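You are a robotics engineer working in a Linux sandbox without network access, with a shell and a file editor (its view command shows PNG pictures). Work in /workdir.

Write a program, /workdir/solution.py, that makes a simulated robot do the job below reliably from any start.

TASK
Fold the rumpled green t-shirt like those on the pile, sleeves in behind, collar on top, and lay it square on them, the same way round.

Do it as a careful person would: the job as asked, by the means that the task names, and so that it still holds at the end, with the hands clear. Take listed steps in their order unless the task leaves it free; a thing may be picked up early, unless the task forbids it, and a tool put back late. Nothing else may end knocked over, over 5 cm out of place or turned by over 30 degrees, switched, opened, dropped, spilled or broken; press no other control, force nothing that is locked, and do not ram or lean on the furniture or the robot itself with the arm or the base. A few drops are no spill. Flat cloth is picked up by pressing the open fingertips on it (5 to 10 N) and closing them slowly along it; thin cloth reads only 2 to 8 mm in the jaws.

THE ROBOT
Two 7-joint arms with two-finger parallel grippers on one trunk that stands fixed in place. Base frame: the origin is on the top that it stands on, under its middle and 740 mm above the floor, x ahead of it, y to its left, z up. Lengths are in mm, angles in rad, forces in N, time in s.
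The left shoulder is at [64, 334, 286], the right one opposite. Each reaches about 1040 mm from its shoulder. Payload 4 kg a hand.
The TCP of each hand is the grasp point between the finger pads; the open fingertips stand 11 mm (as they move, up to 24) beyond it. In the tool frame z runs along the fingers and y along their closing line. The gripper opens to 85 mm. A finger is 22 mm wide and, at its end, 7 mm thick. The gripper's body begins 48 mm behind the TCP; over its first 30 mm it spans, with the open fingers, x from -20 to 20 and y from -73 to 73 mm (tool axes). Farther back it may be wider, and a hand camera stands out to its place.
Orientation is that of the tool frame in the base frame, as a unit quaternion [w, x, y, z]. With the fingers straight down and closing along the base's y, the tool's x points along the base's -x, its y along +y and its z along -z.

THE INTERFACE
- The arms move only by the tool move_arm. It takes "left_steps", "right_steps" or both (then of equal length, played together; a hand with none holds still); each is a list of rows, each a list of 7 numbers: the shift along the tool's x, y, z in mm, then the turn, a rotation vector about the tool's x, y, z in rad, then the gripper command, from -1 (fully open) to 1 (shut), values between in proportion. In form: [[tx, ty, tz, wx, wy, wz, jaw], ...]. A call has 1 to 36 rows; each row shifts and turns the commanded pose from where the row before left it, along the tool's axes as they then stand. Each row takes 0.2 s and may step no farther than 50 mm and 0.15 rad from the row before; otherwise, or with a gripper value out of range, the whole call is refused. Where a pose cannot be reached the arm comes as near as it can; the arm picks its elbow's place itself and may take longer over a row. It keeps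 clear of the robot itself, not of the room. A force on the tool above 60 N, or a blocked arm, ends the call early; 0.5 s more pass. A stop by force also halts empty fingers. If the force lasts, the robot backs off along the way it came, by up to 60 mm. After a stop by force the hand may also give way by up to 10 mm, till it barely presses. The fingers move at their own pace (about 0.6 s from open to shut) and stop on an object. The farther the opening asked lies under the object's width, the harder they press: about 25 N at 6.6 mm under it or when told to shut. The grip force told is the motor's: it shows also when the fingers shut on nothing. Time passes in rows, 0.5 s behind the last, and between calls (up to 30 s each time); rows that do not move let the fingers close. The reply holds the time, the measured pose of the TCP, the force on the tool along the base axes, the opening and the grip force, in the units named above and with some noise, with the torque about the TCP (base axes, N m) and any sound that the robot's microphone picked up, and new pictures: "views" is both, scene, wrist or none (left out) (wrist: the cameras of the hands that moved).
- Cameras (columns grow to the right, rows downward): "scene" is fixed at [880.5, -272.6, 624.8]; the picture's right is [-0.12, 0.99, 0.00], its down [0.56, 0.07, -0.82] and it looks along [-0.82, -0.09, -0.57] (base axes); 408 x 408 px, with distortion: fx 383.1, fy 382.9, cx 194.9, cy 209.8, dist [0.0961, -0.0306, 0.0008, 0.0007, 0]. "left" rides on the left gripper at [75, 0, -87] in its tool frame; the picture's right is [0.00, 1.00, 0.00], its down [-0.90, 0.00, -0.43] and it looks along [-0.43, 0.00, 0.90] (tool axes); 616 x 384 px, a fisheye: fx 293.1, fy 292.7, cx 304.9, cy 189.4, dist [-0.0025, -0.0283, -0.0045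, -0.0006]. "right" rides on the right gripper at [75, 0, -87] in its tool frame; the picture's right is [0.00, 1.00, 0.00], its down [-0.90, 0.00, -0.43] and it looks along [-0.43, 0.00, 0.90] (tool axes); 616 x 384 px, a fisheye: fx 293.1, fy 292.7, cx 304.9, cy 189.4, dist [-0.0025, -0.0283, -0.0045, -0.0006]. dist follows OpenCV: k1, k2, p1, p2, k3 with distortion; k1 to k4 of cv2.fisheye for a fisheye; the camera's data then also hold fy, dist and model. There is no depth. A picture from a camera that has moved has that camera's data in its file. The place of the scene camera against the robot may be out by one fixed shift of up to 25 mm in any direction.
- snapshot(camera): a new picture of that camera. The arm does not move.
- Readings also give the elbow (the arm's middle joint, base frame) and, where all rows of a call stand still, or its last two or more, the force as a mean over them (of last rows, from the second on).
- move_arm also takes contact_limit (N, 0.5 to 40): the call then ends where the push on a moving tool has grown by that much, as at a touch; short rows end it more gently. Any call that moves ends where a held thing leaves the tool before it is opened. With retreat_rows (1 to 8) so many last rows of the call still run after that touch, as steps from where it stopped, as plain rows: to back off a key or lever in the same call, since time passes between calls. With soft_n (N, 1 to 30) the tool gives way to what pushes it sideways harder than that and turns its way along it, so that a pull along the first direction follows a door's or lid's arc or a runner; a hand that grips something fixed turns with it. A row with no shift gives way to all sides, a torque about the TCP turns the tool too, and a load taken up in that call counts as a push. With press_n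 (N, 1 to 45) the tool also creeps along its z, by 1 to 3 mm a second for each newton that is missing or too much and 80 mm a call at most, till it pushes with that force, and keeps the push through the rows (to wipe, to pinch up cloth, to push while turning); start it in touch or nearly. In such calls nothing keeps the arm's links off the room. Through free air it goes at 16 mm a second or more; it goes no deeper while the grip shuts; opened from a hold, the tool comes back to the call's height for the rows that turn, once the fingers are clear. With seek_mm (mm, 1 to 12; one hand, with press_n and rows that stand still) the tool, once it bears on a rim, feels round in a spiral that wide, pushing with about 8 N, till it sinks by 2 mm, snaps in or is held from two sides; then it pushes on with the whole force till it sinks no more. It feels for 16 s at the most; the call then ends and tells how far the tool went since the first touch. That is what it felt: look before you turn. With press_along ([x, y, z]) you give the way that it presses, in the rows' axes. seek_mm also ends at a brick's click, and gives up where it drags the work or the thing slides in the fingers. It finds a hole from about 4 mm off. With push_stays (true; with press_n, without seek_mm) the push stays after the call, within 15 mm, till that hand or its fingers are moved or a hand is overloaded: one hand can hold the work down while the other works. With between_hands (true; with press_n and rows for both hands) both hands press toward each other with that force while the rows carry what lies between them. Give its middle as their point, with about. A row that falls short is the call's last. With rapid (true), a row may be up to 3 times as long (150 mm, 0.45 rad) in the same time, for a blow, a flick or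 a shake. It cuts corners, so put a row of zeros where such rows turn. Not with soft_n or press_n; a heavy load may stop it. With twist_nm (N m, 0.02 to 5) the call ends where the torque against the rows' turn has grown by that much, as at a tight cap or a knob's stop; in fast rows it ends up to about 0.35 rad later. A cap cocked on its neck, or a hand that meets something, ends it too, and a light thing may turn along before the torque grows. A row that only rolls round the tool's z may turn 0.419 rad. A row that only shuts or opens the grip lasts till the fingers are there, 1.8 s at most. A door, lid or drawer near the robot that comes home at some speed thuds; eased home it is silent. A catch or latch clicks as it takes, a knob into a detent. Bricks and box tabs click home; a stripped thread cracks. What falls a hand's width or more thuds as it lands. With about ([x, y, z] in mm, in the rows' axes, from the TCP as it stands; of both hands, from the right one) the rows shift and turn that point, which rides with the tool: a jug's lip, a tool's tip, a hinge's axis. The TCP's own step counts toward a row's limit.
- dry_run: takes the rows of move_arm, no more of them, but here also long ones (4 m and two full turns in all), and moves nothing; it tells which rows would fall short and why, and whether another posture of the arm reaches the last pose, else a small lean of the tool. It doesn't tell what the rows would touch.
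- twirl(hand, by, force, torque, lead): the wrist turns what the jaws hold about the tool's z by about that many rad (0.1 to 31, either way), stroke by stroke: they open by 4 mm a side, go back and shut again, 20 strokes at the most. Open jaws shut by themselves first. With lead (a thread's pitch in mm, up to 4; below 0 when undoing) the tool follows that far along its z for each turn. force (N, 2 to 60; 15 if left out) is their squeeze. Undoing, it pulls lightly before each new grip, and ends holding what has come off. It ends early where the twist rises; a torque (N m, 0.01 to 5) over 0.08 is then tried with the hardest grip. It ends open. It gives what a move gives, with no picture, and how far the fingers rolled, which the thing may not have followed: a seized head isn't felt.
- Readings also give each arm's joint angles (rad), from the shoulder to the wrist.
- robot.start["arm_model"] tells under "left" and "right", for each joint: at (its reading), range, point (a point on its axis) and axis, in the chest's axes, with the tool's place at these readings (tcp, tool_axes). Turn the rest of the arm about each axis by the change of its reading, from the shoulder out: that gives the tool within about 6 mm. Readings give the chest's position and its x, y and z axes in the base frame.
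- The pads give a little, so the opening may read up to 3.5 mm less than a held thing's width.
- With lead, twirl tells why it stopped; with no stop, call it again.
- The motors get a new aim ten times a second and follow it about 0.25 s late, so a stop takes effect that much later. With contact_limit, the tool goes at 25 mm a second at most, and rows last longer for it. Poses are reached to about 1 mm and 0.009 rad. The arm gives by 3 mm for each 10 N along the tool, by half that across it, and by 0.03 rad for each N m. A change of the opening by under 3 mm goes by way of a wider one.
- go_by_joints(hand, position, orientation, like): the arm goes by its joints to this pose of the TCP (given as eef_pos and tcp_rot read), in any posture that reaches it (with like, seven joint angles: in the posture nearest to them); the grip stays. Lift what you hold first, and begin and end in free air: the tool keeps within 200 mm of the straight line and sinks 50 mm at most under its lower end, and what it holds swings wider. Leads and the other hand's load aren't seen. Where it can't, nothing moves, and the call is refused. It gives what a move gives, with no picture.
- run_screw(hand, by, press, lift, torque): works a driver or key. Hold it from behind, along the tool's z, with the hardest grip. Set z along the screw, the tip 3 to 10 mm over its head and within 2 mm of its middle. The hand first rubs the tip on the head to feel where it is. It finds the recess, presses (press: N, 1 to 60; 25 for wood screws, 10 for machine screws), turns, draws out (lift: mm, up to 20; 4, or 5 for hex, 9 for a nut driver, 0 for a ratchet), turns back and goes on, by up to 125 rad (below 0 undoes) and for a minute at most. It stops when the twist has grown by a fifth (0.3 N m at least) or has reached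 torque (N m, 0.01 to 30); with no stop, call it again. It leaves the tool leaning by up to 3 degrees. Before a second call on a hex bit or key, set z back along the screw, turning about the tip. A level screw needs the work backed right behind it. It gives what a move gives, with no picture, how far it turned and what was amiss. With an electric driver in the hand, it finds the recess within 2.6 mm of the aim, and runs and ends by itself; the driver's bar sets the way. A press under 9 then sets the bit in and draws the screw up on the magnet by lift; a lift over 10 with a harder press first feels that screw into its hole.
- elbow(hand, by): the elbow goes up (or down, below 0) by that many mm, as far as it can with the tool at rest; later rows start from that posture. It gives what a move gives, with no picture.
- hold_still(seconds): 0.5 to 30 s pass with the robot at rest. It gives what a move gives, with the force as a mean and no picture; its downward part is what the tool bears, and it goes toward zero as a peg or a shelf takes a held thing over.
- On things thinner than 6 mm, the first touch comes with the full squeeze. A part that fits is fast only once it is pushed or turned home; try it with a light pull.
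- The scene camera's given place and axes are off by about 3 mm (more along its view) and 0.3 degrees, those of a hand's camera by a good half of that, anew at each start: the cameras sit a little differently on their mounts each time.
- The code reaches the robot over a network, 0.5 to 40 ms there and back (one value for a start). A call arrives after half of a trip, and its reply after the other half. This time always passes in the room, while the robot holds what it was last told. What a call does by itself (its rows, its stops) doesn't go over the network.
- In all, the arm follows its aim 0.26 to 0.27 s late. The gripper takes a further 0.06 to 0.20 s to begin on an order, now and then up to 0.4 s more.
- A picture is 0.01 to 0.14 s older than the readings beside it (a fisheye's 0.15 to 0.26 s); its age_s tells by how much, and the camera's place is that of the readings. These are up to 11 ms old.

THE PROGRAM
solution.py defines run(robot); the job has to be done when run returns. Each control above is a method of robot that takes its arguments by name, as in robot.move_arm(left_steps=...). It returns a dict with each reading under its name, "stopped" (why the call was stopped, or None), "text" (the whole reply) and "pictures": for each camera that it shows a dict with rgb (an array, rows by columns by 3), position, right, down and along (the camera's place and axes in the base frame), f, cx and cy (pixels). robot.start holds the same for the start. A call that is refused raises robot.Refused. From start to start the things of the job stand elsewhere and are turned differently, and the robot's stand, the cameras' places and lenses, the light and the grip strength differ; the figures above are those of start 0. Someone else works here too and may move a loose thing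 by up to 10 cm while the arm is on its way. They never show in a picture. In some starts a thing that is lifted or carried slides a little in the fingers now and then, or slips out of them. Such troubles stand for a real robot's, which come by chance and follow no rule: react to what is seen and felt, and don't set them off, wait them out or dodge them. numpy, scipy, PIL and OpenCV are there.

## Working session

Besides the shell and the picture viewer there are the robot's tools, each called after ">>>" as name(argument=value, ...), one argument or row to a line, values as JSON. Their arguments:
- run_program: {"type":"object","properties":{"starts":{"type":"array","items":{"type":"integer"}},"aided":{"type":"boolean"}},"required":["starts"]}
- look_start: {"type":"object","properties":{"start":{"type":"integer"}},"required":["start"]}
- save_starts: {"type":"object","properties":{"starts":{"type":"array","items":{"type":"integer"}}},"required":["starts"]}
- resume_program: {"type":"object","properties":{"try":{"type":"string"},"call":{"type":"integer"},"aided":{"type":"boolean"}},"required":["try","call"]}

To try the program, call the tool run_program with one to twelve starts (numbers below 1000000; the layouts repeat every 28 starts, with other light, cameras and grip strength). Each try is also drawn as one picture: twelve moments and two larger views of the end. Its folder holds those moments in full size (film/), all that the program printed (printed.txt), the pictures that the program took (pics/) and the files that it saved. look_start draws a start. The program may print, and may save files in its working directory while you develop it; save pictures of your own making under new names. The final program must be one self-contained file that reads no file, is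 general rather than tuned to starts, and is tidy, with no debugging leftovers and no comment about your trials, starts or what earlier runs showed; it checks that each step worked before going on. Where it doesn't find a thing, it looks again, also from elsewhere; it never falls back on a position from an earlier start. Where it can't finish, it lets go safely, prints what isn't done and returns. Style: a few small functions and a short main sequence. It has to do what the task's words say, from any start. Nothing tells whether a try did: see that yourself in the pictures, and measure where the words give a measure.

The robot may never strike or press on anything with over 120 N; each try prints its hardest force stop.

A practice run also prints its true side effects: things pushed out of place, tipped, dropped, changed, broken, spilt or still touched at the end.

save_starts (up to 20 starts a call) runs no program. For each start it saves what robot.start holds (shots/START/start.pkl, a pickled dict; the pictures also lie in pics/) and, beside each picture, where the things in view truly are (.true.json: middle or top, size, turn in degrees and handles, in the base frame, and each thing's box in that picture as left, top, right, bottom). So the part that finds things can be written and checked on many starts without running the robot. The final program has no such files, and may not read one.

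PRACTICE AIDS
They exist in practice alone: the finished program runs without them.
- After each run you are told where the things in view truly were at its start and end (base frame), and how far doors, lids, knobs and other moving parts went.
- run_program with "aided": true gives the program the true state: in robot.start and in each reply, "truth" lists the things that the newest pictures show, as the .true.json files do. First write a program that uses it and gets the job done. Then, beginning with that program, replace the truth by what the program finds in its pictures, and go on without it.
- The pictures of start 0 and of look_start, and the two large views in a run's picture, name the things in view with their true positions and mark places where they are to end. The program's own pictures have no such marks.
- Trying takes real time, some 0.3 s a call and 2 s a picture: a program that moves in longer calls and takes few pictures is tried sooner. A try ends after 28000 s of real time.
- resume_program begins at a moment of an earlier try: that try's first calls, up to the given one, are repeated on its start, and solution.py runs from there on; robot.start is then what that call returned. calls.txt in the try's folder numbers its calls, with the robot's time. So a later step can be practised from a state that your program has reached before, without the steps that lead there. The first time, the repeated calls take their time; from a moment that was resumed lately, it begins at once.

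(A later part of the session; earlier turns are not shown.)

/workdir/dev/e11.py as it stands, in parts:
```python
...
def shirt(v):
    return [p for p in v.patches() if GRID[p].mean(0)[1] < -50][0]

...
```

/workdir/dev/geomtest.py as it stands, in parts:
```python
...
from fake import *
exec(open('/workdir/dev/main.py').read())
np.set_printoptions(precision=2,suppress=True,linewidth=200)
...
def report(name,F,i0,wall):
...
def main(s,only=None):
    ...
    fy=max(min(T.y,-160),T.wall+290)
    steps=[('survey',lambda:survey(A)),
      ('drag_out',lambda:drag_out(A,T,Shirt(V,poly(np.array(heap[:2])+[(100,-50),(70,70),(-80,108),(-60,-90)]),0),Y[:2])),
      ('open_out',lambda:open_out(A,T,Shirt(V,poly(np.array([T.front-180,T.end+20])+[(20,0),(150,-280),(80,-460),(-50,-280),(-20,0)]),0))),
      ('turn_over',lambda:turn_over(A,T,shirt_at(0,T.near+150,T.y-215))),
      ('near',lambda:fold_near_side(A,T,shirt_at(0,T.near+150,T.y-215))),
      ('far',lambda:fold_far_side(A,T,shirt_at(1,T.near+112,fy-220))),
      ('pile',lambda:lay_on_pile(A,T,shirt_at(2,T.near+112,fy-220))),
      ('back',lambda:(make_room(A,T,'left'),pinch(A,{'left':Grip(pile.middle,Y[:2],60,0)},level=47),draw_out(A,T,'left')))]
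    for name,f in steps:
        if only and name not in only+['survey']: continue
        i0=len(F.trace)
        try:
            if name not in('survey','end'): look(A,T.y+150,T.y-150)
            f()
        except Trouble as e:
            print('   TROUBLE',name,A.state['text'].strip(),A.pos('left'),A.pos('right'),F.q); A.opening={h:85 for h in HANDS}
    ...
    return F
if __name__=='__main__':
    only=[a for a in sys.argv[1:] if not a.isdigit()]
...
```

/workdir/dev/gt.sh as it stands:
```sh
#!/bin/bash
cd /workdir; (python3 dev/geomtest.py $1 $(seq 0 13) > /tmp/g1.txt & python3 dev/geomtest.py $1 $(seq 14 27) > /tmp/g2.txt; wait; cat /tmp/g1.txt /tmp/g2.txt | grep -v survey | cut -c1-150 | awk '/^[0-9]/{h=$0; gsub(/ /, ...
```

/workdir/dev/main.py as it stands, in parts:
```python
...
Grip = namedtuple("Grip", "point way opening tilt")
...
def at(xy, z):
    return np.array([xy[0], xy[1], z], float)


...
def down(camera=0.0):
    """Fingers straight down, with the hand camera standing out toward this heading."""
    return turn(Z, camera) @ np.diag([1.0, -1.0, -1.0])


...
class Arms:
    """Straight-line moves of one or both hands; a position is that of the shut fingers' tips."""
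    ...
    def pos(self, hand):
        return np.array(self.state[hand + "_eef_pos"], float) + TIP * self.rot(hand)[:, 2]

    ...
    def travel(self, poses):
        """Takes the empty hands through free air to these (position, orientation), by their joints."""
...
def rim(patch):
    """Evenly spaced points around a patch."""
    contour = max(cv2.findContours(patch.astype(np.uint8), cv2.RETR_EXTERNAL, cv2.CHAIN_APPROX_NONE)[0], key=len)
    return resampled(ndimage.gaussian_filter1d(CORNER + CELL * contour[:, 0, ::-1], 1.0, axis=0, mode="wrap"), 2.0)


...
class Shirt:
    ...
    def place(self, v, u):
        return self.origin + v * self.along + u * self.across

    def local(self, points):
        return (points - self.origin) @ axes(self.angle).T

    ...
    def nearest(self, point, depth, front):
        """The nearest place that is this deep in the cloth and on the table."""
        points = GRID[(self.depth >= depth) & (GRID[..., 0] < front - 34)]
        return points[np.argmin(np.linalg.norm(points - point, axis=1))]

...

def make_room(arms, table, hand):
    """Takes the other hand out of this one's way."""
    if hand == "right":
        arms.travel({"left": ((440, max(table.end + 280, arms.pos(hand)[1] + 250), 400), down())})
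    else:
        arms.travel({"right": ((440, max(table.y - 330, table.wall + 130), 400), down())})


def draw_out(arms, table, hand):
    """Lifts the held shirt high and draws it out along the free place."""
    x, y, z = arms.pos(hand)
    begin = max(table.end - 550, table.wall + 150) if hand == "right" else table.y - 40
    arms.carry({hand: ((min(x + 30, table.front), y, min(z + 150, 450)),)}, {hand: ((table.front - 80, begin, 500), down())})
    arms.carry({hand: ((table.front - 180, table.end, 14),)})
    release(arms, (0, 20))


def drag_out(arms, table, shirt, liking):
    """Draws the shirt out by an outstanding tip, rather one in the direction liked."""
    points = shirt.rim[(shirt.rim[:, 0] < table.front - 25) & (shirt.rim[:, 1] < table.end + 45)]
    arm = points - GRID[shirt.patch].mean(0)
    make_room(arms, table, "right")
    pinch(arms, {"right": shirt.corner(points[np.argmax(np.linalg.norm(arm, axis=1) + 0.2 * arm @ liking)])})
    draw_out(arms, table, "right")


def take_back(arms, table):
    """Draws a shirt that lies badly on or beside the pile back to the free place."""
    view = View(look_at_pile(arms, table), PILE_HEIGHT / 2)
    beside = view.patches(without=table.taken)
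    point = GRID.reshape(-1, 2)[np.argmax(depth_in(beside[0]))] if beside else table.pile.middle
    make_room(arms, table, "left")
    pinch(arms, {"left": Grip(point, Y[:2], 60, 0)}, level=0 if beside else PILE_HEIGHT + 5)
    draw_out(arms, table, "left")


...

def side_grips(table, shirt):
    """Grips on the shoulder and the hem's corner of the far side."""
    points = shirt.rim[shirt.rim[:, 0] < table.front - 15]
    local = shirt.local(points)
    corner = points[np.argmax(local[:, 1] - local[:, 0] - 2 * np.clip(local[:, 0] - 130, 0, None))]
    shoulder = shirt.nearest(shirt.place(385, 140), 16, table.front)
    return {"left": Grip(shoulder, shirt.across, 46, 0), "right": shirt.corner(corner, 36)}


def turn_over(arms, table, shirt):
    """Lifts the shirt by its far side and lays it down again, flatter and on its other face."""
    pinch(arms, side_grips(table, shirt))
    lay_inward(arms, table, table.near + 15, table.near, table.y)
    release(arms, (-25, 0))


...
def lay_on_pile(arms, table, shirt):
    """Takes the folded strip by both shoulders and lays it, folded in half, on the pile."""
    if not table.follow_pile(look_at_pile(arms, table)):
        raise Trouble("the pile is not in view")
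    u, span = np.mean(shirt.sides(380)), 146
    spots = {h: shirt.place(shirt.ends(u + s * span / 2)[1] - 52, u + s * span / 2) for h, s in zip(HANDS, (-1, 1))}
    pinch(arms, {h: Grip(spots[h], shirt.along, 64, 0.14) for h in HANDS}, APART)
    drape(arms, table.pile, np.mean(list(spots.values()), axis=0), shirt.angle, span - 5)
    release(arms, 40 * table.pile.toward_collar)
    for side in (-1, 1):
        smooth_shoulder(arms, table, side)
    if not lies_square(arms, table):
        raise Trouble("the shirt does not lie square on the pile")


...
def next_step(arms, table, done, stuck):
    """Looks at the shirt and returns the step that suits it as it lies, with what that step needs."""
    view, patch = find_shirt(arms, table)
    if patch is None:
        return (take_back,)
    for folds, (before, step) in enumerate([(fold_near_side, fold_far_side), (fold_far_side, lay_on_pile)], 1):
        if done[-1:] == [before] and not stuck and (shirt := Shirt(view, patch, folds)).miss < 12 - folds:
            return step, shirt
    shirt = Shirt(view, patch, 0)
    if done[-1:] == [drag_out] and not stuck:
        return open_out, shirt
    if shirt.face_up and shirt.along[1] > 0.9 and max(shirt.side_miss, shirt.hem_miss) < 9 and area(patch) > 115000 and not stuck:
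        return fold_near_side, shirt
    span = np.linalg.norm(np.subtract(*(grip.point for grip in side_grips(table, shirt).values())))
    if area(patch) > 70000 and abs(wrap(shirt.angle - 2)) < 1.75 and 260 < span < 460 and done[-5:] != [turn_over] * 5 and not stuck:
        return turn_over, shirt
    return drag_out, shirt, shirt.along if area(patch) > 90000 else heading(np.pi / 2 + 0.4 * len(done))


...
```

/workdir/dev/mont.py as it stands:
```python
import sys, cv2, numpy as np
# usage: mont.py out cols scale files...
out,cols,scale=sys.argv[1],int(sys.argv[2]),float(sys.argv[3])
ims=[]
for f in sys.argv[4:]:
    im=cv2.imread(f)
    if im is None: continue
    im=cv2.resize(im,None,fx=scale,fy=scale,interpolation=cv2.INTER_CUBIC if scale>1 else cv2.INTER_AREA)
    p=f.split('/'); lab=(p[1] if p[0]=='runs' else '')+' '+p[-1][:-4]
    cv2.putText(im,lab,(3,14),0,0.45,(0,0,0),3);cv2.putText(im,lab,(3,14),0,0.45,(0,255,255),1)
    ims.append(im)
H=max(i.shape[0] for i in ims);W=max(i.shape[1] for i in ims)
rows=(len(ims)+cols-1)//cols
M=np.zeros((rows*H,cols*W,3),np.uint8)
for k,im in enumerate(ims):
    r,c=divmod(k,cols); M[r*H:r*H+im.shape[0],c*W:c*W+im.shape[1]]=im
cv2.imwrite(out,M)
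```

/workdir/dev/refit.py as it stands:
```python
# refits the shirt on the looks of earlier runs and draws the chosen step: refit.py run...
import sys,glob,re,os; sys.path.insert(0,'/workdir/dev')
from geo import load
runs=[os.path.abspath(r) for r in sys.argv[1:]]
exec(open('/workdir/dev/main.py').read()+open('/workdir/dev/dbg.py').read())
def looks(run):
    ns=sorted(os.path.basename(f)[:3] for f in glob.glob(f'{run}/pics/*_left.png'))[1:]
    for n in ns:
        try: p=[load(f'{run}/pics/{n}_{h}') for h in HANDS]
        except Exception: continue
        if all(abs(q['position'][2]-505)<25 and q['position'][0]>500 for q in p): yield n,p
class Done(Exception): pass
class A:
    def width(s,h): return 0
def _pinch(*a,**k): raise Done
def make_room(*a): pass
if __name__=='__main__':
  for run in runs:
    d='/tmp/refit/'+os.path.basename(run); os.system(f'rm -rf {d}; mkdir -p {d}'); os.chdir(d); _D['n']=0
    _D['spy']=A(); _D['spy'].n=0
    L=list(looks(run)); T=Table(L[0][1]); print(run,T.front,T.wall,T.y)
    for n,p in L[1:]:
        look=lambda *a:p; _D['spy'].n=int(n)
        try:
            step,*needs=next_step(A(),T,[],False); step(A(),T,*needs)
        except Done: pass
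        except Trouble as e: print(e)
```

View /tmp/a.png

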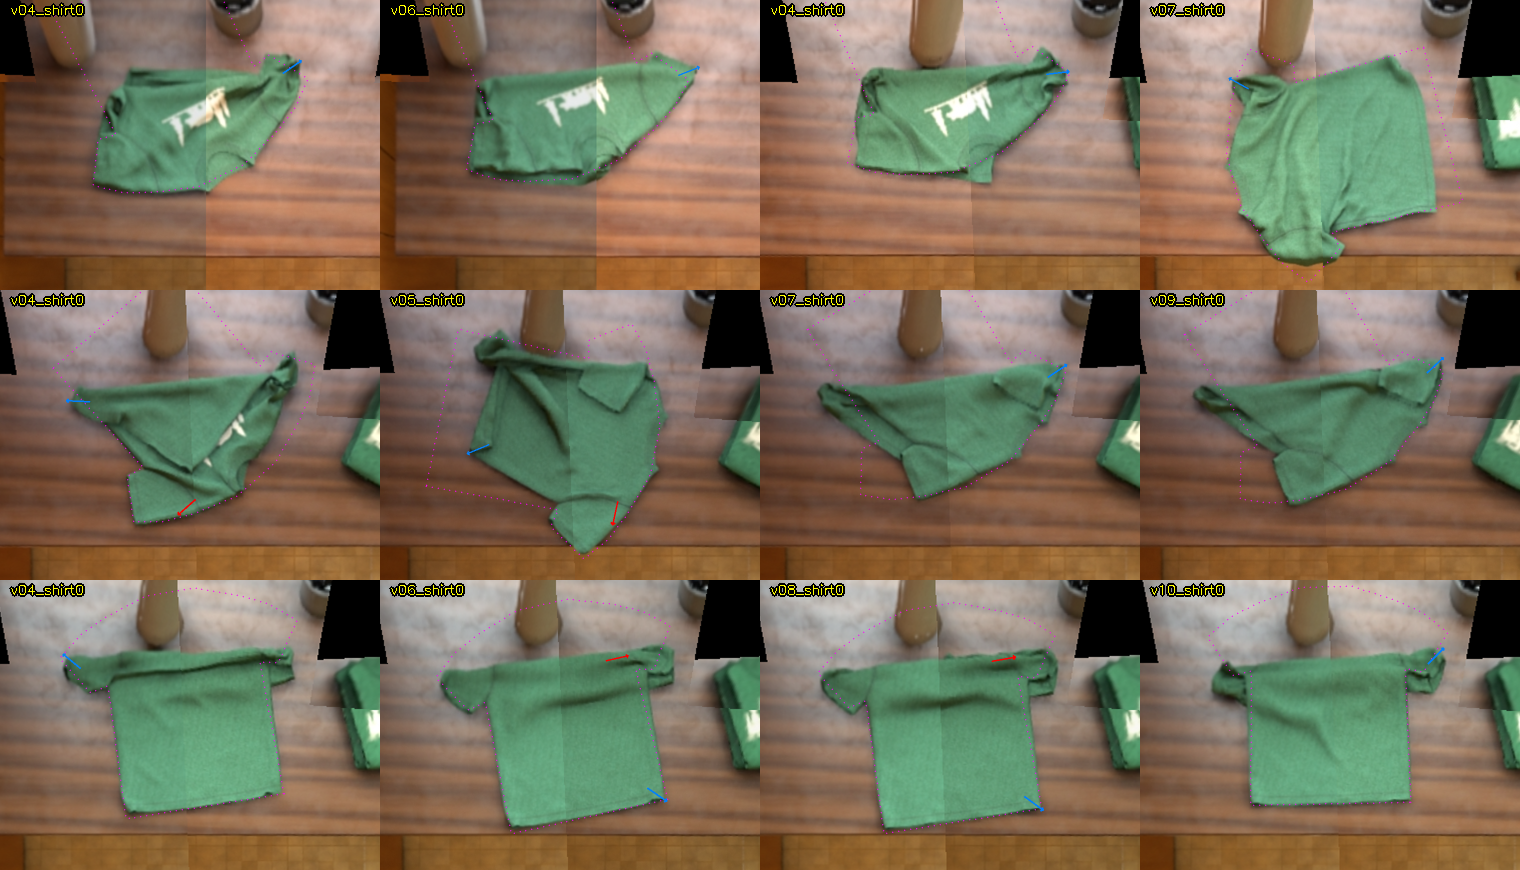

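```bash
cd /workdir && python3 - <<'E'
s=open('dev/main.py').read()
def rep(a,b):
    global s
    assert s.count(a)==1,a
    s=s.replace(a,b)
def between(a,b,new):
    global s
    i=s.index(a); j=s.index(b,i) if b else len(s)
    s=s[:i]+new+s[j:]
between('def side_grips(','def turn_over(','''def side_grips(table, shirt):
    """Grips on the far side: at the hem's corner and at the shoulder, or at the sleeve if the shoulder is tucked in."""
    points = shirt.rim[shirt.rim[:, 0] < table.front - 15]
    v, u = shirt.local(points).T
    corner = shirt.corner(points[np.argmax(u - 1.3 * v)], 36)
    shoulder = shirt.nearest(shirt.place(385, 140), 16, table.front)
    if np.linalg.norm(shoulder - shirt.place(385, 140)) > 70:
        return {"left": shirt.corner(points[np.argmax(u + 0.7 * v)], 38), "right": corner}
    return {"left": Grip(shoulder, shirt.across, 46, 0), "right": corner}


''')
rep("260 < span < 460","210 < span < 460")
between('def make_room(','def draw_out(','''def make_room(arms, table, hand, y):
    """Takes the other hand out of the way of this one, which is to work at this y."""
    if hand == "right":
        arms.travel({"left": ((440, y + 280, 400), down())})
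    else:
        arms.travel({"right": ((440, np.clip(y - 320, table.wall + 150, 0), 400), down())})


''')
rep('''    make_room(arms, table, "right")
''','''    make_room(arms, table, "right", table.end)
''')
rep('''    make_room(arms, table, "left")
''','''    make_room(arms, table, "left", table.y)
''')
rep('''if hand == "right" else table.y - 40''','''if hand == "right" else table.y''')
rep('''    make_room(arms, table, hand)
    arms.travel({hand: (at(point''','''    make_room(arms, table, hand, point[1])
    arms.travel({hand: (at(point''')
rep('''            make_room(arms, table, hand)
''','''            make_room(arms, table, hand, max(table.end, arms.pos(hand)[1]) if hand == "right" else table.y)
''')
rep('''    for side in (-1, 1):
''','''    make_room(arms, table, "left", table.pile.middle[1])
    for side in (1, -1):
''')
open('dev/main.py','w').write(s)
s=open('dev/geomtest.py').read()
rep("make_room(A,T,'left')","make_room(A,T,'left',T.y)")
open('dev/geomtest.py','w').write(s)
E
python3 dev/refit.py runs/021_start{12,16,13,5} runs/020_start{0,1} | grep turn_over; python3 dev/mont.py /tmp/a.png 4 0.5  /tmp/refit/021_start12/v0[4579]*.png /tmp/refit/021_start16/v0[468]*.png /tmp/refit/021_start16/v10*.png /tmp/refit/021_start{13/v0[67],5/v0[45]}*.png;  dev/gt.sh "pile" | cut -c1-160
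```

```text
[41] v04_shirt0 82k miss 14.0/5/40 ang 41 print 984  -> turn_over l(414,-286) w0.0 r(203,-480) w0.0
[59] v05_shirt0 107k miss 13.4/16/40 ang 78 print 0  -> turn_over l(426,-184) w0.0 r(288,-438) w0.0
[88] v07_shirt0 75k miss 14.9/24/40 ang 31 print 0  -> turn_over l(376,-328) w0.0 r(194,-498) w0.0
[116] v09_shirt0 79k miss 14.5/23/40 ang 32 print 0  -> turn_over l(384,-330) w0.0 r(192,-496) w0.0
[41] v04_shirt0 110k miss 11.3/25/3 ang 189 print 0  -> turn_over l(143,-90) w0.0 r(381,-114) w0.0
[72] v06_shirt0 116k miss 11.6/26/3 ang 193 print 0  -> turn_over l(142,-87) w0.0 r(396,-107) w0.0
[101] v08_shirt0 118k miss 11.7/26/3 ang 189 print 0  -> turn_over l(151,-83) w0.0 r(413,-112) w0.0
[127] v10_shirt0 105k miss 12.4/24/3 ang 181 print 0  -> turn_over l(150,-92) w0.0 r(393,-154) w0.0
[72] v06_shirt0 102k miss 10.4/3/34 ang 44 print 4288  -> turn_over l(430,-254) w0.0 r(188,-478) w0.0
[87] v07_shirt0 119k miss 12.2/8/5 ang 73 print 0  -> turn_over l(424,-128) w0.0 r(316,-450) w0.0
[116] v09_shirt0 108k miss 9.9/2/5 ang 86 print 0  -> turn_over l(390,-120) w0.0 r(350,-470) w0.0
[43] v04_shirt0 93k miss 11.3/5/40 ang 41 print 720  -> turn_over l(420,-50) w0.0 r(202,-246) w0.0
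[59] v05_shirt0 113k miss 13.3/6/31 ang 71 print 0  -> turn_over l(412,46) w0.0 r(281,-252) w0.0
[89] v07_shirt0 109k miss 10.3/3/6 ang 84 print 0  -> turn_over l(410,-8) w0.0 r(358,-350) w0.0
[42] v04_shirt0 119k miss 9.7/5/26 ang 51 print 4664  -> turn_over l(438,-258) w0.0 r(230,-511) w0.0
[59] v05_shirt0 127k miss 10.5/4/13 ang 79 print 0  -> turn_over l(436,-124) w0.0 r(362,-446) w0.0
[89] v07_shirt0 109k miss 10.0/4/5 ang 83 print 0  -> turn_over l(436,-130) w0.0 r(386,-481) w0.0
[41] v04_shirt0 123k miss 9.8/4/21 ang 55 print 3580  -> turn_over l(440,-40) w0.0 r(239,-305) w0.0
[59] v05_shirt0 128k miss 9.6/3/12 ang 83 print 0  -> turn_over l(422,106) w0.0 r(374,-222) w0.0
[89] v07_shirt0 133k miss 8.1/4/5 ang 84 print 0  -> turn_over l(428,84) w0.0 r(381,-260) w0.0
[118] v09_shirt0 105k miss 11.2/3/11 ang 85 print 0  -> turn_over l(418,12) w0.0 r(372,-331) w0.0
0 (257,152,11)   pile            n229 arm  149 hand-fore  cam   10 wall  208 wr pole  119 own  163 ex  -43 q6 1.89 L q3 0.7 q7 -1.6..1.7  R q3 0.2 q7 -2.5..0.5
1 (310,429,10)   pile            n235 arm  126 up-fore    cam    3 wall   64 el pole  140 own  197 ex -148 q6 2.04 L q3 1.5 q7 -1.4..2.2  R q3 0.2 q7 -2.6..0.5
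2 (327,453,11)   pile            n236 arm  134 hand-hand  cam    8 wall  114 el pole  138 own  232 ex  -82 q6 1.91 L q3 1.9 q7 -1.6..2.2  R q3 0.2 q7 -2.6..0.5
3 (307,368,-25)   pile            n233 arm   98 up-fore    cam    8 wall  113 el pole  111 own  210 ex    7 q6 1.92 L q3 1.5 q7 -1.6..3.1  R q3 0.3 q7 -2.8..-0.
4 (143,523,21)   pile            n246 arm   88 up-hand    cam   -5 wall   64 el pole  106 own  188 ex -152 q6 2.04 L q3 1.9 q7 -1.8..2.9  R q3 0.3 q7 -2.5..1.0
5 (286,414,10)   pile            n235 arm  111 up-fore    cam    8 wall  114 el pole  120 own  176 ex -136 q6 1.99 L q3 1.7 q7 -1.6..2.2  R q3 0.2 q7 -2.6..0.5
6 (222,158,10)   pile            n230 arm  151 fore-fore  cam   10 wall  316 wr pole  119 own  145 ex  -49 q6 1.88 L q3 0.8 q7 -1.6..1.8  R q3 0.2 q7 -2.6..0.5
7 (315,450,-8)   pile            n236 arm  100 up-fore    cam    8 wall  114 el pole  135 own  240 ex  -68 q6 1.95 L q3 1.9 q7 -1.6..2.6  R q3 0.3 q7 -2.8..0.1
8 (226,149,5)   pile            n230 arm  151 fore-fore  cam   10 wall  316 wr pole  119 own  149 ex  -45 q6 1.88 L q3 0.7 q7 -1.6..1.9  R q3 0.2 q7 -2.7..0.3
9 (288,501,19)   pile            n238 arm  135 hand-hand  cam    8 wall  114 el pole  138 own  209 ex -173 q6 2.04 L q3 1.6 q7 -1.6..2.3  R q3 0.2 q7 -2.5..-0.3
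10 (294,345,-22)   pile            n233 arm  104 up-fore    cam    8 wall  206 el pole  109 own  185 ex  -22 q6 1.90 L q3 2.2 q7 -1.6..2.5  R q3 0.3 q7 -2.8..-0
11 (334,398,6)   pile            n235 arm  133 hand-hand  cam    8 wall  114 el pole  138 own  216 ex  -35 q6 1.88 L q3 2.1 q7 -1.6..2.1  R q3 0.2 q7 -2.6..0.5
12 (283,143,-27)   pile            n232 arm  143 fore-fore  cam    8 wall  280 wr pole  115 own  194 ex   -7 q6 1.89 L q3 0.3 q7 -1.6..2.3  R q3 0.2 q7 -2.8..0.
13 (260,132,-4)   pile            n229 arm  148 fore-fore  cam   11 wall  200 wr pole  118 own  170 ex  -33 q6 1.90 L q3 0.5 q7 -1.6..1.9  R q3 0.2 q7 -2.8..0.2
14 (284,450,28)   pile            n236 arm  125 up-fore    cam    8 wall  114 el pole  138 own  177 ex -173 q6 2.01 L q3 1.6 q7 -1.6..2.0  R q3 0.2 q7 -2.3..0.8
15 (295,402,4)   pile            n234 arm  114 up-fore    cam    3 wall   64 el pole  115 own  177 ex -144 q6 2.04 L q3 1.5 q7 -1.4..2.2  R q3 0.2 q7 -2.7..0.4
16 (255,128,14)   pile            n229 arm  143 hand-fore  cam   11 wall  280 wr pole  115 own  179 ex  -35 q6 1.89 L q3 0.6 q7 -1.6..1.5  R q3 0.1 q7 -2.4..0.5
17 (340,76,-6)   pile            n229 arm  131 fore-fore  cam   11 wall  242 wr pole  112 own  251 ex   27 q6 1.89 L q3 0.1 q7 -1.6..1.4  R q3 0.2 q7 -2.6..0.4
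18 (279,445,-1)   pile            n236 arm   85 up-fore    cam    8 wall  114 el pole  122 own  193 ex -140 q6 2.04 L q3 1.6 q7 -1.6..2.5  R q3 0.3 q7 -2.8..0.2
19 (292,473,11)   pile            n237 arm  102 up-fore    cam    8 wall  114 el pole  138 own  210 ex -154 q6 2.03 L q3 1.6 q7 -1.6..2.3  R q3 0.2 q7 -2.7..0.5
20 (237,117,-24)   pile            n232 arm  136 fore-fore  cam    9 wall  256 wr pole  112 own  170 ex  -29 q6 1.88 L q3 0.2 q7 -1.6..2.1  R q3 0.2 q7 -2.9..0.
21 (242,550,-15)   pile            n246 arm  152 fore-fore  cam    3 wall   64 el pole  126 own  154 ex  -97 q6 2.04 L q3 2.0 q7 -1.4..2.9  R q3 0.3 q7 -2.9..-0
22 (305,362,-21)   pile            n233 arm  105 up-fore    cam    8 wall  112 el pole  104 own  201 ex  -10 q6 1.91 L q3 2.2 q7 -1.6..2.5  R q3 0.3 q7 -2.8..-0
23 (292,416,-10)   pile            n235 arm   86 up-fore    cam    8 wall  114 el pole  122 own  203 ex  -85 q6 1.98 L q3 1.8 q7 -1.6..2.6  R q3 0.3 q7 -2.8..0.
24 (241,527,28)   pile            n238 arm   94 up-hand    cam   -1 wall   64 el pole  105 own  202 ex -204 q6 2.04 L q3 1.6 q7 -1.7..2.3  R q3 0.2 q7 -2.4..0.7
25 (241,87,-18)   pile            n233 arm  129 fore-fore  cam    9 wall  234 wr pole  111 own  185 ex  -22 q6 1.88 L q3 0.2 q7 -1.6..1.8  R q3 0.2 q7 -2.9..0.4
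26 (170,540,-14)   pile            n245 arm  111 fore-fore  cam   -1 wall   64 el pole  105 own  120 ex -113 q6 2.04 L q3 2.0 q7 -1.7..3.1  R q3 0.3 q7 -2.9..-0
27 (288,416,32)   pile            n236 arm   96 up-fore    cam    8 wall  114 el pole  138 own  158 ex -107 q6 1.96 L q3 1.7 q7 -1.6..0.9  R q3 0.2 q7 -2.4..-0.
```

View /tmp/a.png

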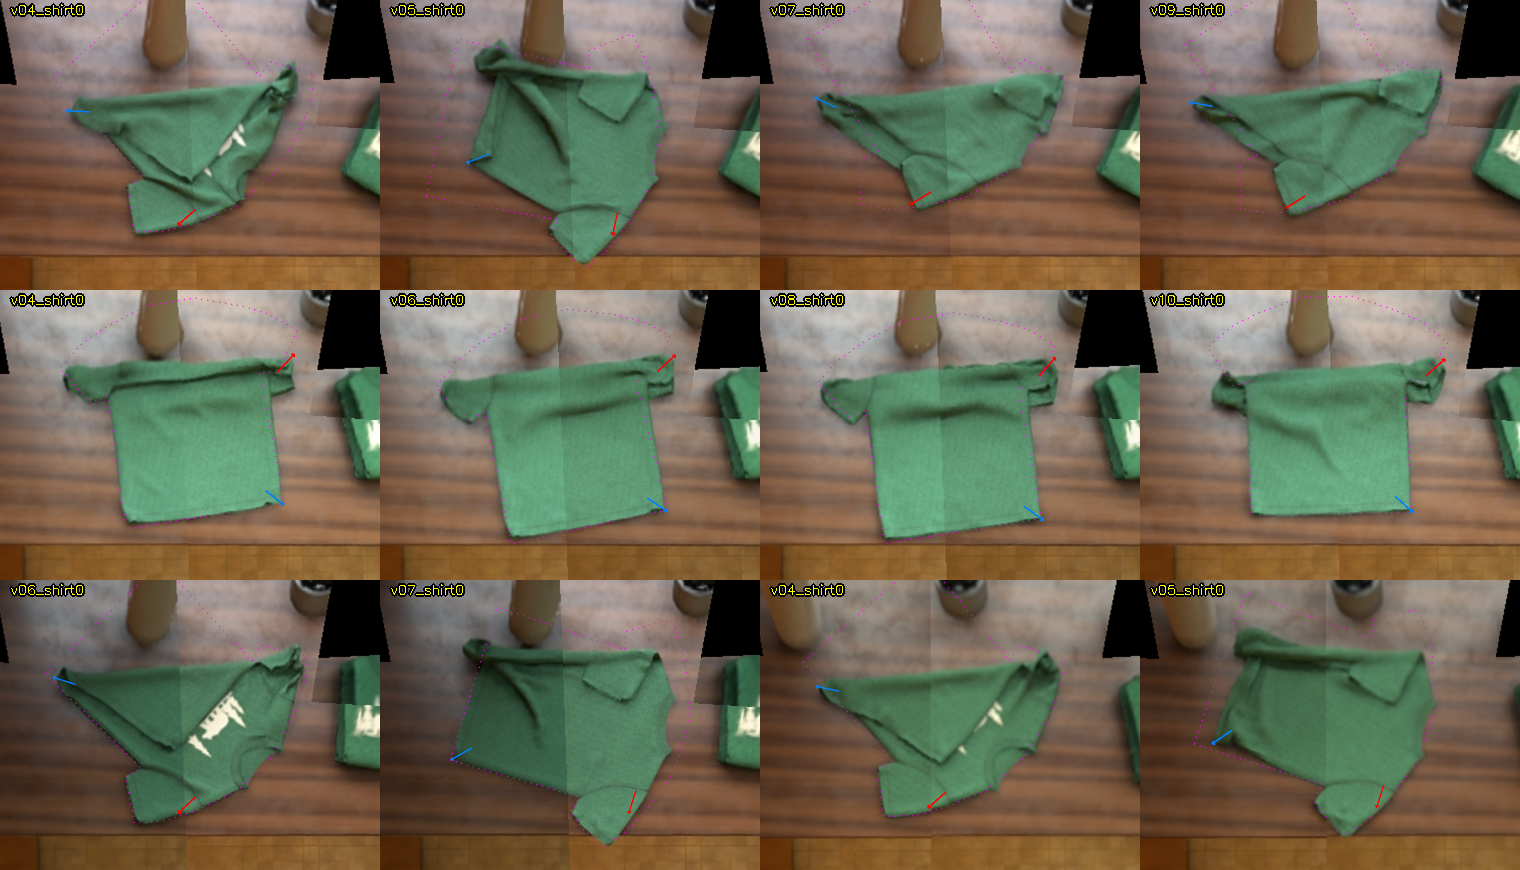

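```bash
cd /workdir && cat > dev/percall.py <<'E'
import sys; args=sys.argv[1:]; sys.argv=['x']
exec(open('/workdir/dev/geomtest.py').read().split("if __name__")[0])
_go,_travel=Arms.go,Arms.travel
def wrapcall(f,name):
    def g(self,*a,**k):
        i=len(self.robot.trace)
        try: return f(self,*a,**k)
        finally:
            print(np.round(self.pos('left')).astype(int),np.round(self.pos('right')).astype(int),end=''); report(name,self.robot,i,-9999)
    return g
Arms.go,Arms.travel=wrapcall(_go,'go'),wrapcall(_travel,'travel')
main(int(args[1]),[args[0]])
E
for s in 14 18 3; do python3 dev/percall.py pile $s | sed 's/wall.*own/own/' | tail -24 | cut -c1-150; done
```

```text
[177  22 110] [323  20 110]  travel          n 16 arm  133 hand-hand  cam   18 own  293 ex   91 q6 1.87 L q3 0.0 q7 -1.5..0.3  R q3 0.0 q7 -0.9..-0.7
[177  22  11] [323  20  11]  go              n  3 arm  170 hand-hand  cam   18 own  276 ex   97 q6 1.04 L q3 0.2 q7 -1.6..-1.5  R q3 0.0 q7 -0.9..-0.9
[177 -10   9] [323 -12   9]  go              n 13 arm  170 hand-hand  cam   18 own  276 ex  100 q6 0.88 L q3 0.2 q7 -1.6..-1.6  R q3 0.0 q7 -0.9..-0.8
[285  86 425] [415  32 425]  go              n 13 arm  161 hand-hand  cam    8 own  316 ex   54 q6 1.87 L q3 0.1 q7 -1.6..-0.5  R q3 0.1 q7 -1.1..-0.8
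[277 526 440] [343 402 440]  go              n 15 arm  163 hand-hand  cam   11 own  324 ex  -37 q6 1.98 L q3 1.0 q7 -0.4..1.0  R q3 0.2 q7 -2.2..-1.2
[196 483 436] [262 359 436]  go              n  8 arm  191 hand-hand  cam   55 own  321 ex  -96 q6 2.01 L q3 1.0 q7 1.0..1.0  R q3 0.2 q7 -2.3..-2.2
[374 578 232] [441 453 232]  go              n 12 arm  190 hand-hand  cam   52 own  313 ex  -94 q6 1.97 L q3 1.4 q7 1.0..1.0  R q3 0.2 q7 -2.3..-2.1
[207 489  66] [273 364  66]  go              n 10 arm  162 hand-hand  cam   10 own  225 ex  -58 q6 1.47 L q3 1.5 q7 0.6..0.9  R q3 0.2 q7 -2.2..-2.1
[207 489  66] [273 364  66]  go              n  2 arm  162 hand-hand  cam   10 own  225 ex  -42 q6 1.32 L q3 1.5 q7 0.6..0.6  R q3 0.2 q7 -2.2..-2.2
[171 470 156] [238 345 156]  go              n  4 arm  157 hand-hand  cam    9 own  184 ex -147 q6 1.40 L q3 1.6 q7 0.6..0.8  R q3 0.2 q7 -2.3..-2.2
[171 470 156] [440   0 400]  travel          n  8 arm  165 hand-hand  cam   13 own  184 ex -147 q6 1.82 L q3 1.1 q7 0.8..0.8  R q3 0.2 q7 -2.3..-0.7
[171 470 156] [440   0 400]  travel          n  8 arm  545 base-hand  cam  464 own  184 ex -147 q6 1.82 L q3 1.1 q7 0.8..0.8  R q3 0.0 q7 -0.7..-0.7
[239 503 152] [440   0 400]  travel          n  8 arm  505 fore-hand  cam  421 own  177 ex -173 q6 1.82 L q3 1.1 q7 0.8..1.9  R q3 0.0 q7 -0.7..-0.7
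[239 503  64] [440   0 400]  go              n  6 arm  502 up-hand    cam  456 own  242 ex   63 q6 1.82 L q3 0.0 q7 1.8..1.9  R q3 0.0 q7 -0.7..-0.7
[203 484  53] [440   0 400]  go              n 15 arm  480 fore-hand  cam  487 own  221 ex  151 q6 1.82 L q3 0.1 q7 1.5..1.8  R q3 0.0 q7 -0.7..-0.7
[203 484 143] [440   0 400]  go              n  2 arm  500 fore-hand  cam  457 own  203 ex   41 q6 1.82 L q3 0.1 q7 1.7..2.0  R q3 0.0 q7 -0.7..-0.7
[440 663 400] [440   0 400]  travel          n  8 arm  502 up-hand    cam  457 own  203 ex   41 q6 1.82 L q3 0.1 q7 0.7..2.0  R q3 0.0 q7 -0.7..-0.7
[440 663 400] [303 383 152]  travel          n  8 arm  152 up-fore    cam  279 own  545 ex  207 q6 1.82 L q3 0.0 q7 0.7..0.7  R q3 0.0 q7 -0.7..0.8
[440 663 400] [303 383  64]  go              n  6 arm  152 up-fore    cam  306 own  546 ex  207 q6 1.82 L q3 0.0 q7 0.7..0.7  R q3 0.0 q7 0.8..0.8
[440 663 400] [266 363  53]  go              n 15 arm  144 up-fore    cam  344 own  546 ex  207 q6 1.82 L q3 0.0 q7 0.7..0.7  R q3 0.0 q7 0.8..0.8
[440 663 400] [266 363 143]  go              n  2 arm  125 up-fore    cam  336 own  546 ex  207 q6 1.82 L q3 0.0 q7 0.7..0.7  R q3 0.0 q7 0.8..0.8
[440 450 400] [440   0 400]  travel          n 16 arm  125 up-fore    cam  295 own  459 ex  179 q6 1.87 L q3 0.0 q7 0.3..0.7  R q3 0.0 q7 -0.7..0.8
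[440 450 400] [440   0 400]  go              n  2 arm  442 fore-hand  cam  394 own  459 ex  179 q6 1.87 L q3 0.0 q7 0.3..0.3  R q3 0.0 q7 -0.7..-0.7
  pile            n236 arm  125 up-fore    cam    8 own  177 ex -173 q6 2.01 L q3 1.6 q7 -1.6..2.0  R q3 0.2 q7 -2.3..0.8
[177  22 110] [323  20 110]  travel          n 16 arm  133 hand-hand  cam   18 own  293 ex   91 q6 1.87 L q3 0.0 q7 -1.5..0.3  R q3 0.0 q7 -0.9..-0.7
[177  22  11] [323  20  11]  go              n  3 arm  170 hand-hand  cam   18 own  276 ex   97 q6 1.04 L q3 0.2 q7 -1.6..-1.5  R q3 0.0 q7 -0.9..-0.9
[177 -10   9] [323 -12   9]  go              n 13 arm  170 hand-hand  cam   18 own  276 ex  100 q6 0.88 L q3 0.2 q7 -1.6..-1.6  R q3 0.0 q7 -0.9..-0.8
[285  86 425] [415  32 425]  go              n 13 arm  161 hand-hand  cam    8 own  316 ex   54 q6 1.87 L q3 0.1 q7 -1.6..-0.5  R q3 0.1 q7 -1.1..-0.8
[310 515 440] [308 374 440]  go              n 16 arm  162 hand-hand  cam   10 own  334 ex  -16 q6 2.00 L q3 1.2 q7 -0.4..1.5  R q3 0.3 q7 -2.7..-1.2
[218 516 436] [216 376 436]  go              n  8 arm  197 hand-hand  cam   60 own  352 ex  -60 q6 2.04 L q3 1.1 q7 1.5..1.6  R q3 0.3 q7 -2.8..-2.8
[420 513 232] [418 372 232]  go              n 12 arm  185 hand-hand  cam   43 own  341 ex  -57 q6 2.00 L q3 1.6 q7 1.4..1.6  R q3 0.3 q7 -2.8..-2.6
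[230 516  66] [228 375  66]  go              n 10 arm  165 hand-hand  cam   13 own  231 ex  -36 q6 1.44 L q3 1.6 q7 1.3..1.4  R q3 0.2 q7 -2.8..-2.6
[230 516  66] [228 375  66]  go              n  2 arm  165 hand-hand  cam   13 own  231 ex  -36 q6 1.22 L q3 1.6 q7 1.3..1.3  R q3 0.2 q7 -2.8..-2.8
[190 517 156] [188 376 156]  go              n  3 arm  135 base-hand  cam   15 own  201 ex -111 q6 1.40 L q3 1.6 q7 1.4..1.5  R q3 0.2 q7 -2.8..-2.8
[190 517 156] [440   0 400]  travel          n  8 arm  135 base-hand  cam   15 own  202 ex -111 q6 1.82 L q3 1.3 q7 1.5..1.5  R q3 0.2 q7 -2.8..-0.7
[190 517 156] [440   0 400]  travel          n  8 arm  545 base-hand  cam  500 own  202 ex -111 q6 1.82 L q3 1.3 q7 1.5..1.5  R q3 0.0 q7 -0.7..-0.7
[265 513 152] [440   0 400]  travel          n  8 arm  504 fore-hand  cam  441 own  193 ex -140 q6 1.82 L q3 1.3 q7 1.5..2.4  R q3 0.0 q7 -0.7..-0.7
[265 513  64] [440   0 400]  go              n  6 arm  505 up-hand    cam  463 own  246 ex   84 q6 1.82 L q3 0.0 q7 2.4..2.4  R q3 0.0 q7 -0.7..-0.7
[224 514  53] [440   0 400]  go              n 15 arm  505 up-hand    cam  507 own  219 ex  152 q6 1.82 L q3 0.1 q7 2.4..2.4  R q3 0.0 q7 -0.7..-0.7
[224 514 143] [440   0 400]  go              n  2 arm  506 up-hand    cam  483 own  212 ex   70 q6 1.82 L q3 0.0 q7 2.5..2.5  R q3 0.0 q7 -0.7..-0.7
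[440 657 400] [440   0 400]  travel          n  8 arm  502 up-hand    cam  483 own  212 ex   70 q6 1.82 L q3 0.0 q7 0.7..2.5  R q3 0.0 q7 -0.7..-0.7
[440 657 400] [263 377 152]  travel          n  8 arm  115 up-fore    cam  274 own  543 ex  205 q6 1.82 L q3 0.0 q7 0.7..0.7  R q3 0.0 q7 -0.7..0.2
[440 657 400] [263 377  64]  go              n  6 arm  115 up-fore    cam  298 own  543 ex  205 q6 1.81 L q3 0.0 q7 0.7..0.7  R q3 0.0 q7 0.2..0.2
[440 657 400] [222 378  53]  go              n 15 arm  100 up-fore    cam  357 own  543 ex  205 q6 1.81 L q3 0.0 q7 0.7..0.7  R q3 0.0 q7 0.2..0.2
[440 657 400] [222 378 143]  go              n  2 arm   85 up-fore    cam  322 own  543 ex  205 q6 1.81 L q3 0.0 q7 0.7..0.7  R q3 0.0 q7 0.2..0.2
[440 445 400] [440   0 400]  travel          n 16 arm   85 up-fore    cam  286 own  457 ex  178 q6 1.87 L q3 0.0 q7 0.3..0.7  R q3 0.0 q7 -0.7..0.2
[440 445 400] [440   0 400]  go              n  2 arm  439 fore-hand  cam  389 own  457 ex  178 q6 1.87 L q3 0.0 q7 0.3..0.3  R q3 0.0 q7 -0.7..-0.7
  pile            n236 arm   85 up-fore    cam    8 own  193 ex -140 q6 2.04 L q3 1.6 q7 -1.6..2.5  R q3 0.3 q7 -2.8..0.2
[177  22 110] [323  20 110]  travel          n 16 arm  133 hand-hand  cam   18 own  293 ex   91 q6 1.87 L q3 0.0 q7 -1.5..0.1  R q3 0.0 q7 -0.9..-0.7
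[177  22  11] [323  20  11]  go              n  3 arm  170 hand-hand  cam   18 own  276 ex   97 q6 1.04 L q3 0.2 q7 -1.6..-1.5  R q3 0.0 q7 -0.9..-0.9
[177 -10   9] [323 -12   9]  go              n 13 arm  170 hand-hand  cam   18 own  276 ex  100 q6 0.88 L q3 0.2 q7 -1.6..-1.6  R q3 0.0 q7 -0.9..-0.8
[285  86 425] [415  32 425]  go              n 13 arm  161 hand-hand  cam    8 own  316 ex   54 q6 1.87 L q3 0.1 q7 -1.6..-0.5  R q3 0.1 q7 -1.1..-0.8
[364 419 440] [304 291 440]  go              n 13 arm  146 fore-hand  cam    8 own  356 ex   11 q6 1.92 L q3 1.4 q7 -0.3..2.6  R q3 0.3 q7 -2.8..-1.3
[281 458 436] [221 330 436]  go              n  8 arm  155 fore-hand  cam   50 own  360 ex    7 q6 1.90 L q3 1.4 q7 2.3..2.6  R q3 0.3 q7 -2.8..-2.8
[464 373 232] [404 245 232]  go              n 12 arm  106 fore-hand  cam   15 own  345 ex   11 q6 1.83 L q3 1.5 q7 2.3..2.7  R q3 0.3 q7 -2.8..-2.7
[291 453  66] [232 325  66]  go              n 10 arm  110 up-fore    cam   15 own  237 ex  225 q6 1.39 L q3 1.2 q7 2.8..3.1  R q3 0.3 q7 -2.7..-2.7
[291 453  66] [232 325  66]  go              n  2 arm  113 up-fore    cam   22 own  237 ex  225 q6 1.04 L q3 0.5 q7 3.1..3.1  R q3 0.2 q7 -2.7..-2.7
[255 470 156] [196 342 156]  go              n  3 arm  107 up-fore    cam   19 own  210 ex  110 q6 1.27 L q3 0.5 q7 2.8..3.1  R q3 0.2 q7 -2.8..-2.7
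[255 470 156] [440   0 400]  travel          n  8 arm  120 up-fore    cam   19 own  210 ex  110 q6 1.82 L q3 0.5 q7 2.8..2.8  R q3 0.2 q7 -2.8..-0.7
[255 470 156] [440   0 400]  travel          n  8 arm  481 fore-hand  cam  449 own  210 ex  110 q6 1.82 L q3 0.5 q7 2.8..2.8  R q3 0.0 q7 -0.7..-0.7
[322 436 152] [440   0 400]  travel          n  8 arm  460 fore-hand  cam  398 own  210 ex  100 q6 1.82 L q3 0.5 q7 2.5..2.8  R q3 0.0 q7 -0.7..-0.7
[322 436  64] [440   0 400]  go              n  6 arm  460 fore-hand  cam  398 own  249 ex  100 q6 1.82 L q3 0.0 q7 2.5..2.5  R q3 0.0 q7 -0.7..-0.7
[285 453  53] [440   0 400]  go              n 15 arm  461 fore-hand  cam  437 own  219 ex  179 q6 1.82 L q3 0.0 q7 2.5..2.6  R q3 0.0 q7 -0.7..-0.7
[285 453 143] [440   0 400]  go              n  2 arm  483 fore-hand  cam  430 own  217 ex   84 q6 1.82 L q3 0.0 q7 2.6..2.6  R q3 0.0 q7 -0.7..-0.7
[440 593 400] [440   0 400]  travel          n  8 arm  483 fore-hand  cam  408 own  217 ex   84 q6 1.82 L q3 0.0 q7 0.6..2.6  R q3 0.0 q7 -0.7..-0.7
[440 593 400] [265 313 152]  travel          n  8 arm  138 up-fore    cam  263 own  507 ex  182 q6 1.82 L q3 0.0 q7 0.6..0.6  R q3 0.0 q7 -0.7..-0.2
[440 593 400] [265 313  64]  go              n  6 arm  138 up-fore    cam  281 own  507 ex  182 q6 1.75 L q3 0.0 q7 0.6..0.6  R q3 0.0 q7 -0.2..-0.2
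[440 593 400] [227 330  53]  go              n 15 arm  118 up-fore    cam  332 own  507 ex  182 q6 1.75 L q3 0.0 q7 0.6..0.6  R q3 0.0 q7 -0.2..-0.2
[440 593 400] [227 330 143]  go              n  2 arm   98 up-fore    cam  295 own  507 ex  182 q6 1.75 L q3 0.0 q7 0.6..0.6  R q3 0.0 q7 -0.2..-0.2
[440 368 400] [440   0 400]  travel          n 16 arm   98 up-fore    cam  264 own  444 ex  169 q6 1.87 L q3 0.0 q7 0.1..0.6  R q3 0.0 q7 -0.7..-0.2
[440 368 400] [440   0 400]  go              n  2 arm  372 hand-hand  cam  314 own  444 ex  169 q6 1.87 L q3 0.0 q7 0.1..0.1  R q3 0.0 q7 -0.7..-0.7
  pile            n233 arm   98 up-fore    cam    8 own  210 ex    7 q6 1.92 L q3 1.5 q7 -1.6..3.1  R q3 0.3 q7 -2.8..-0.2
```

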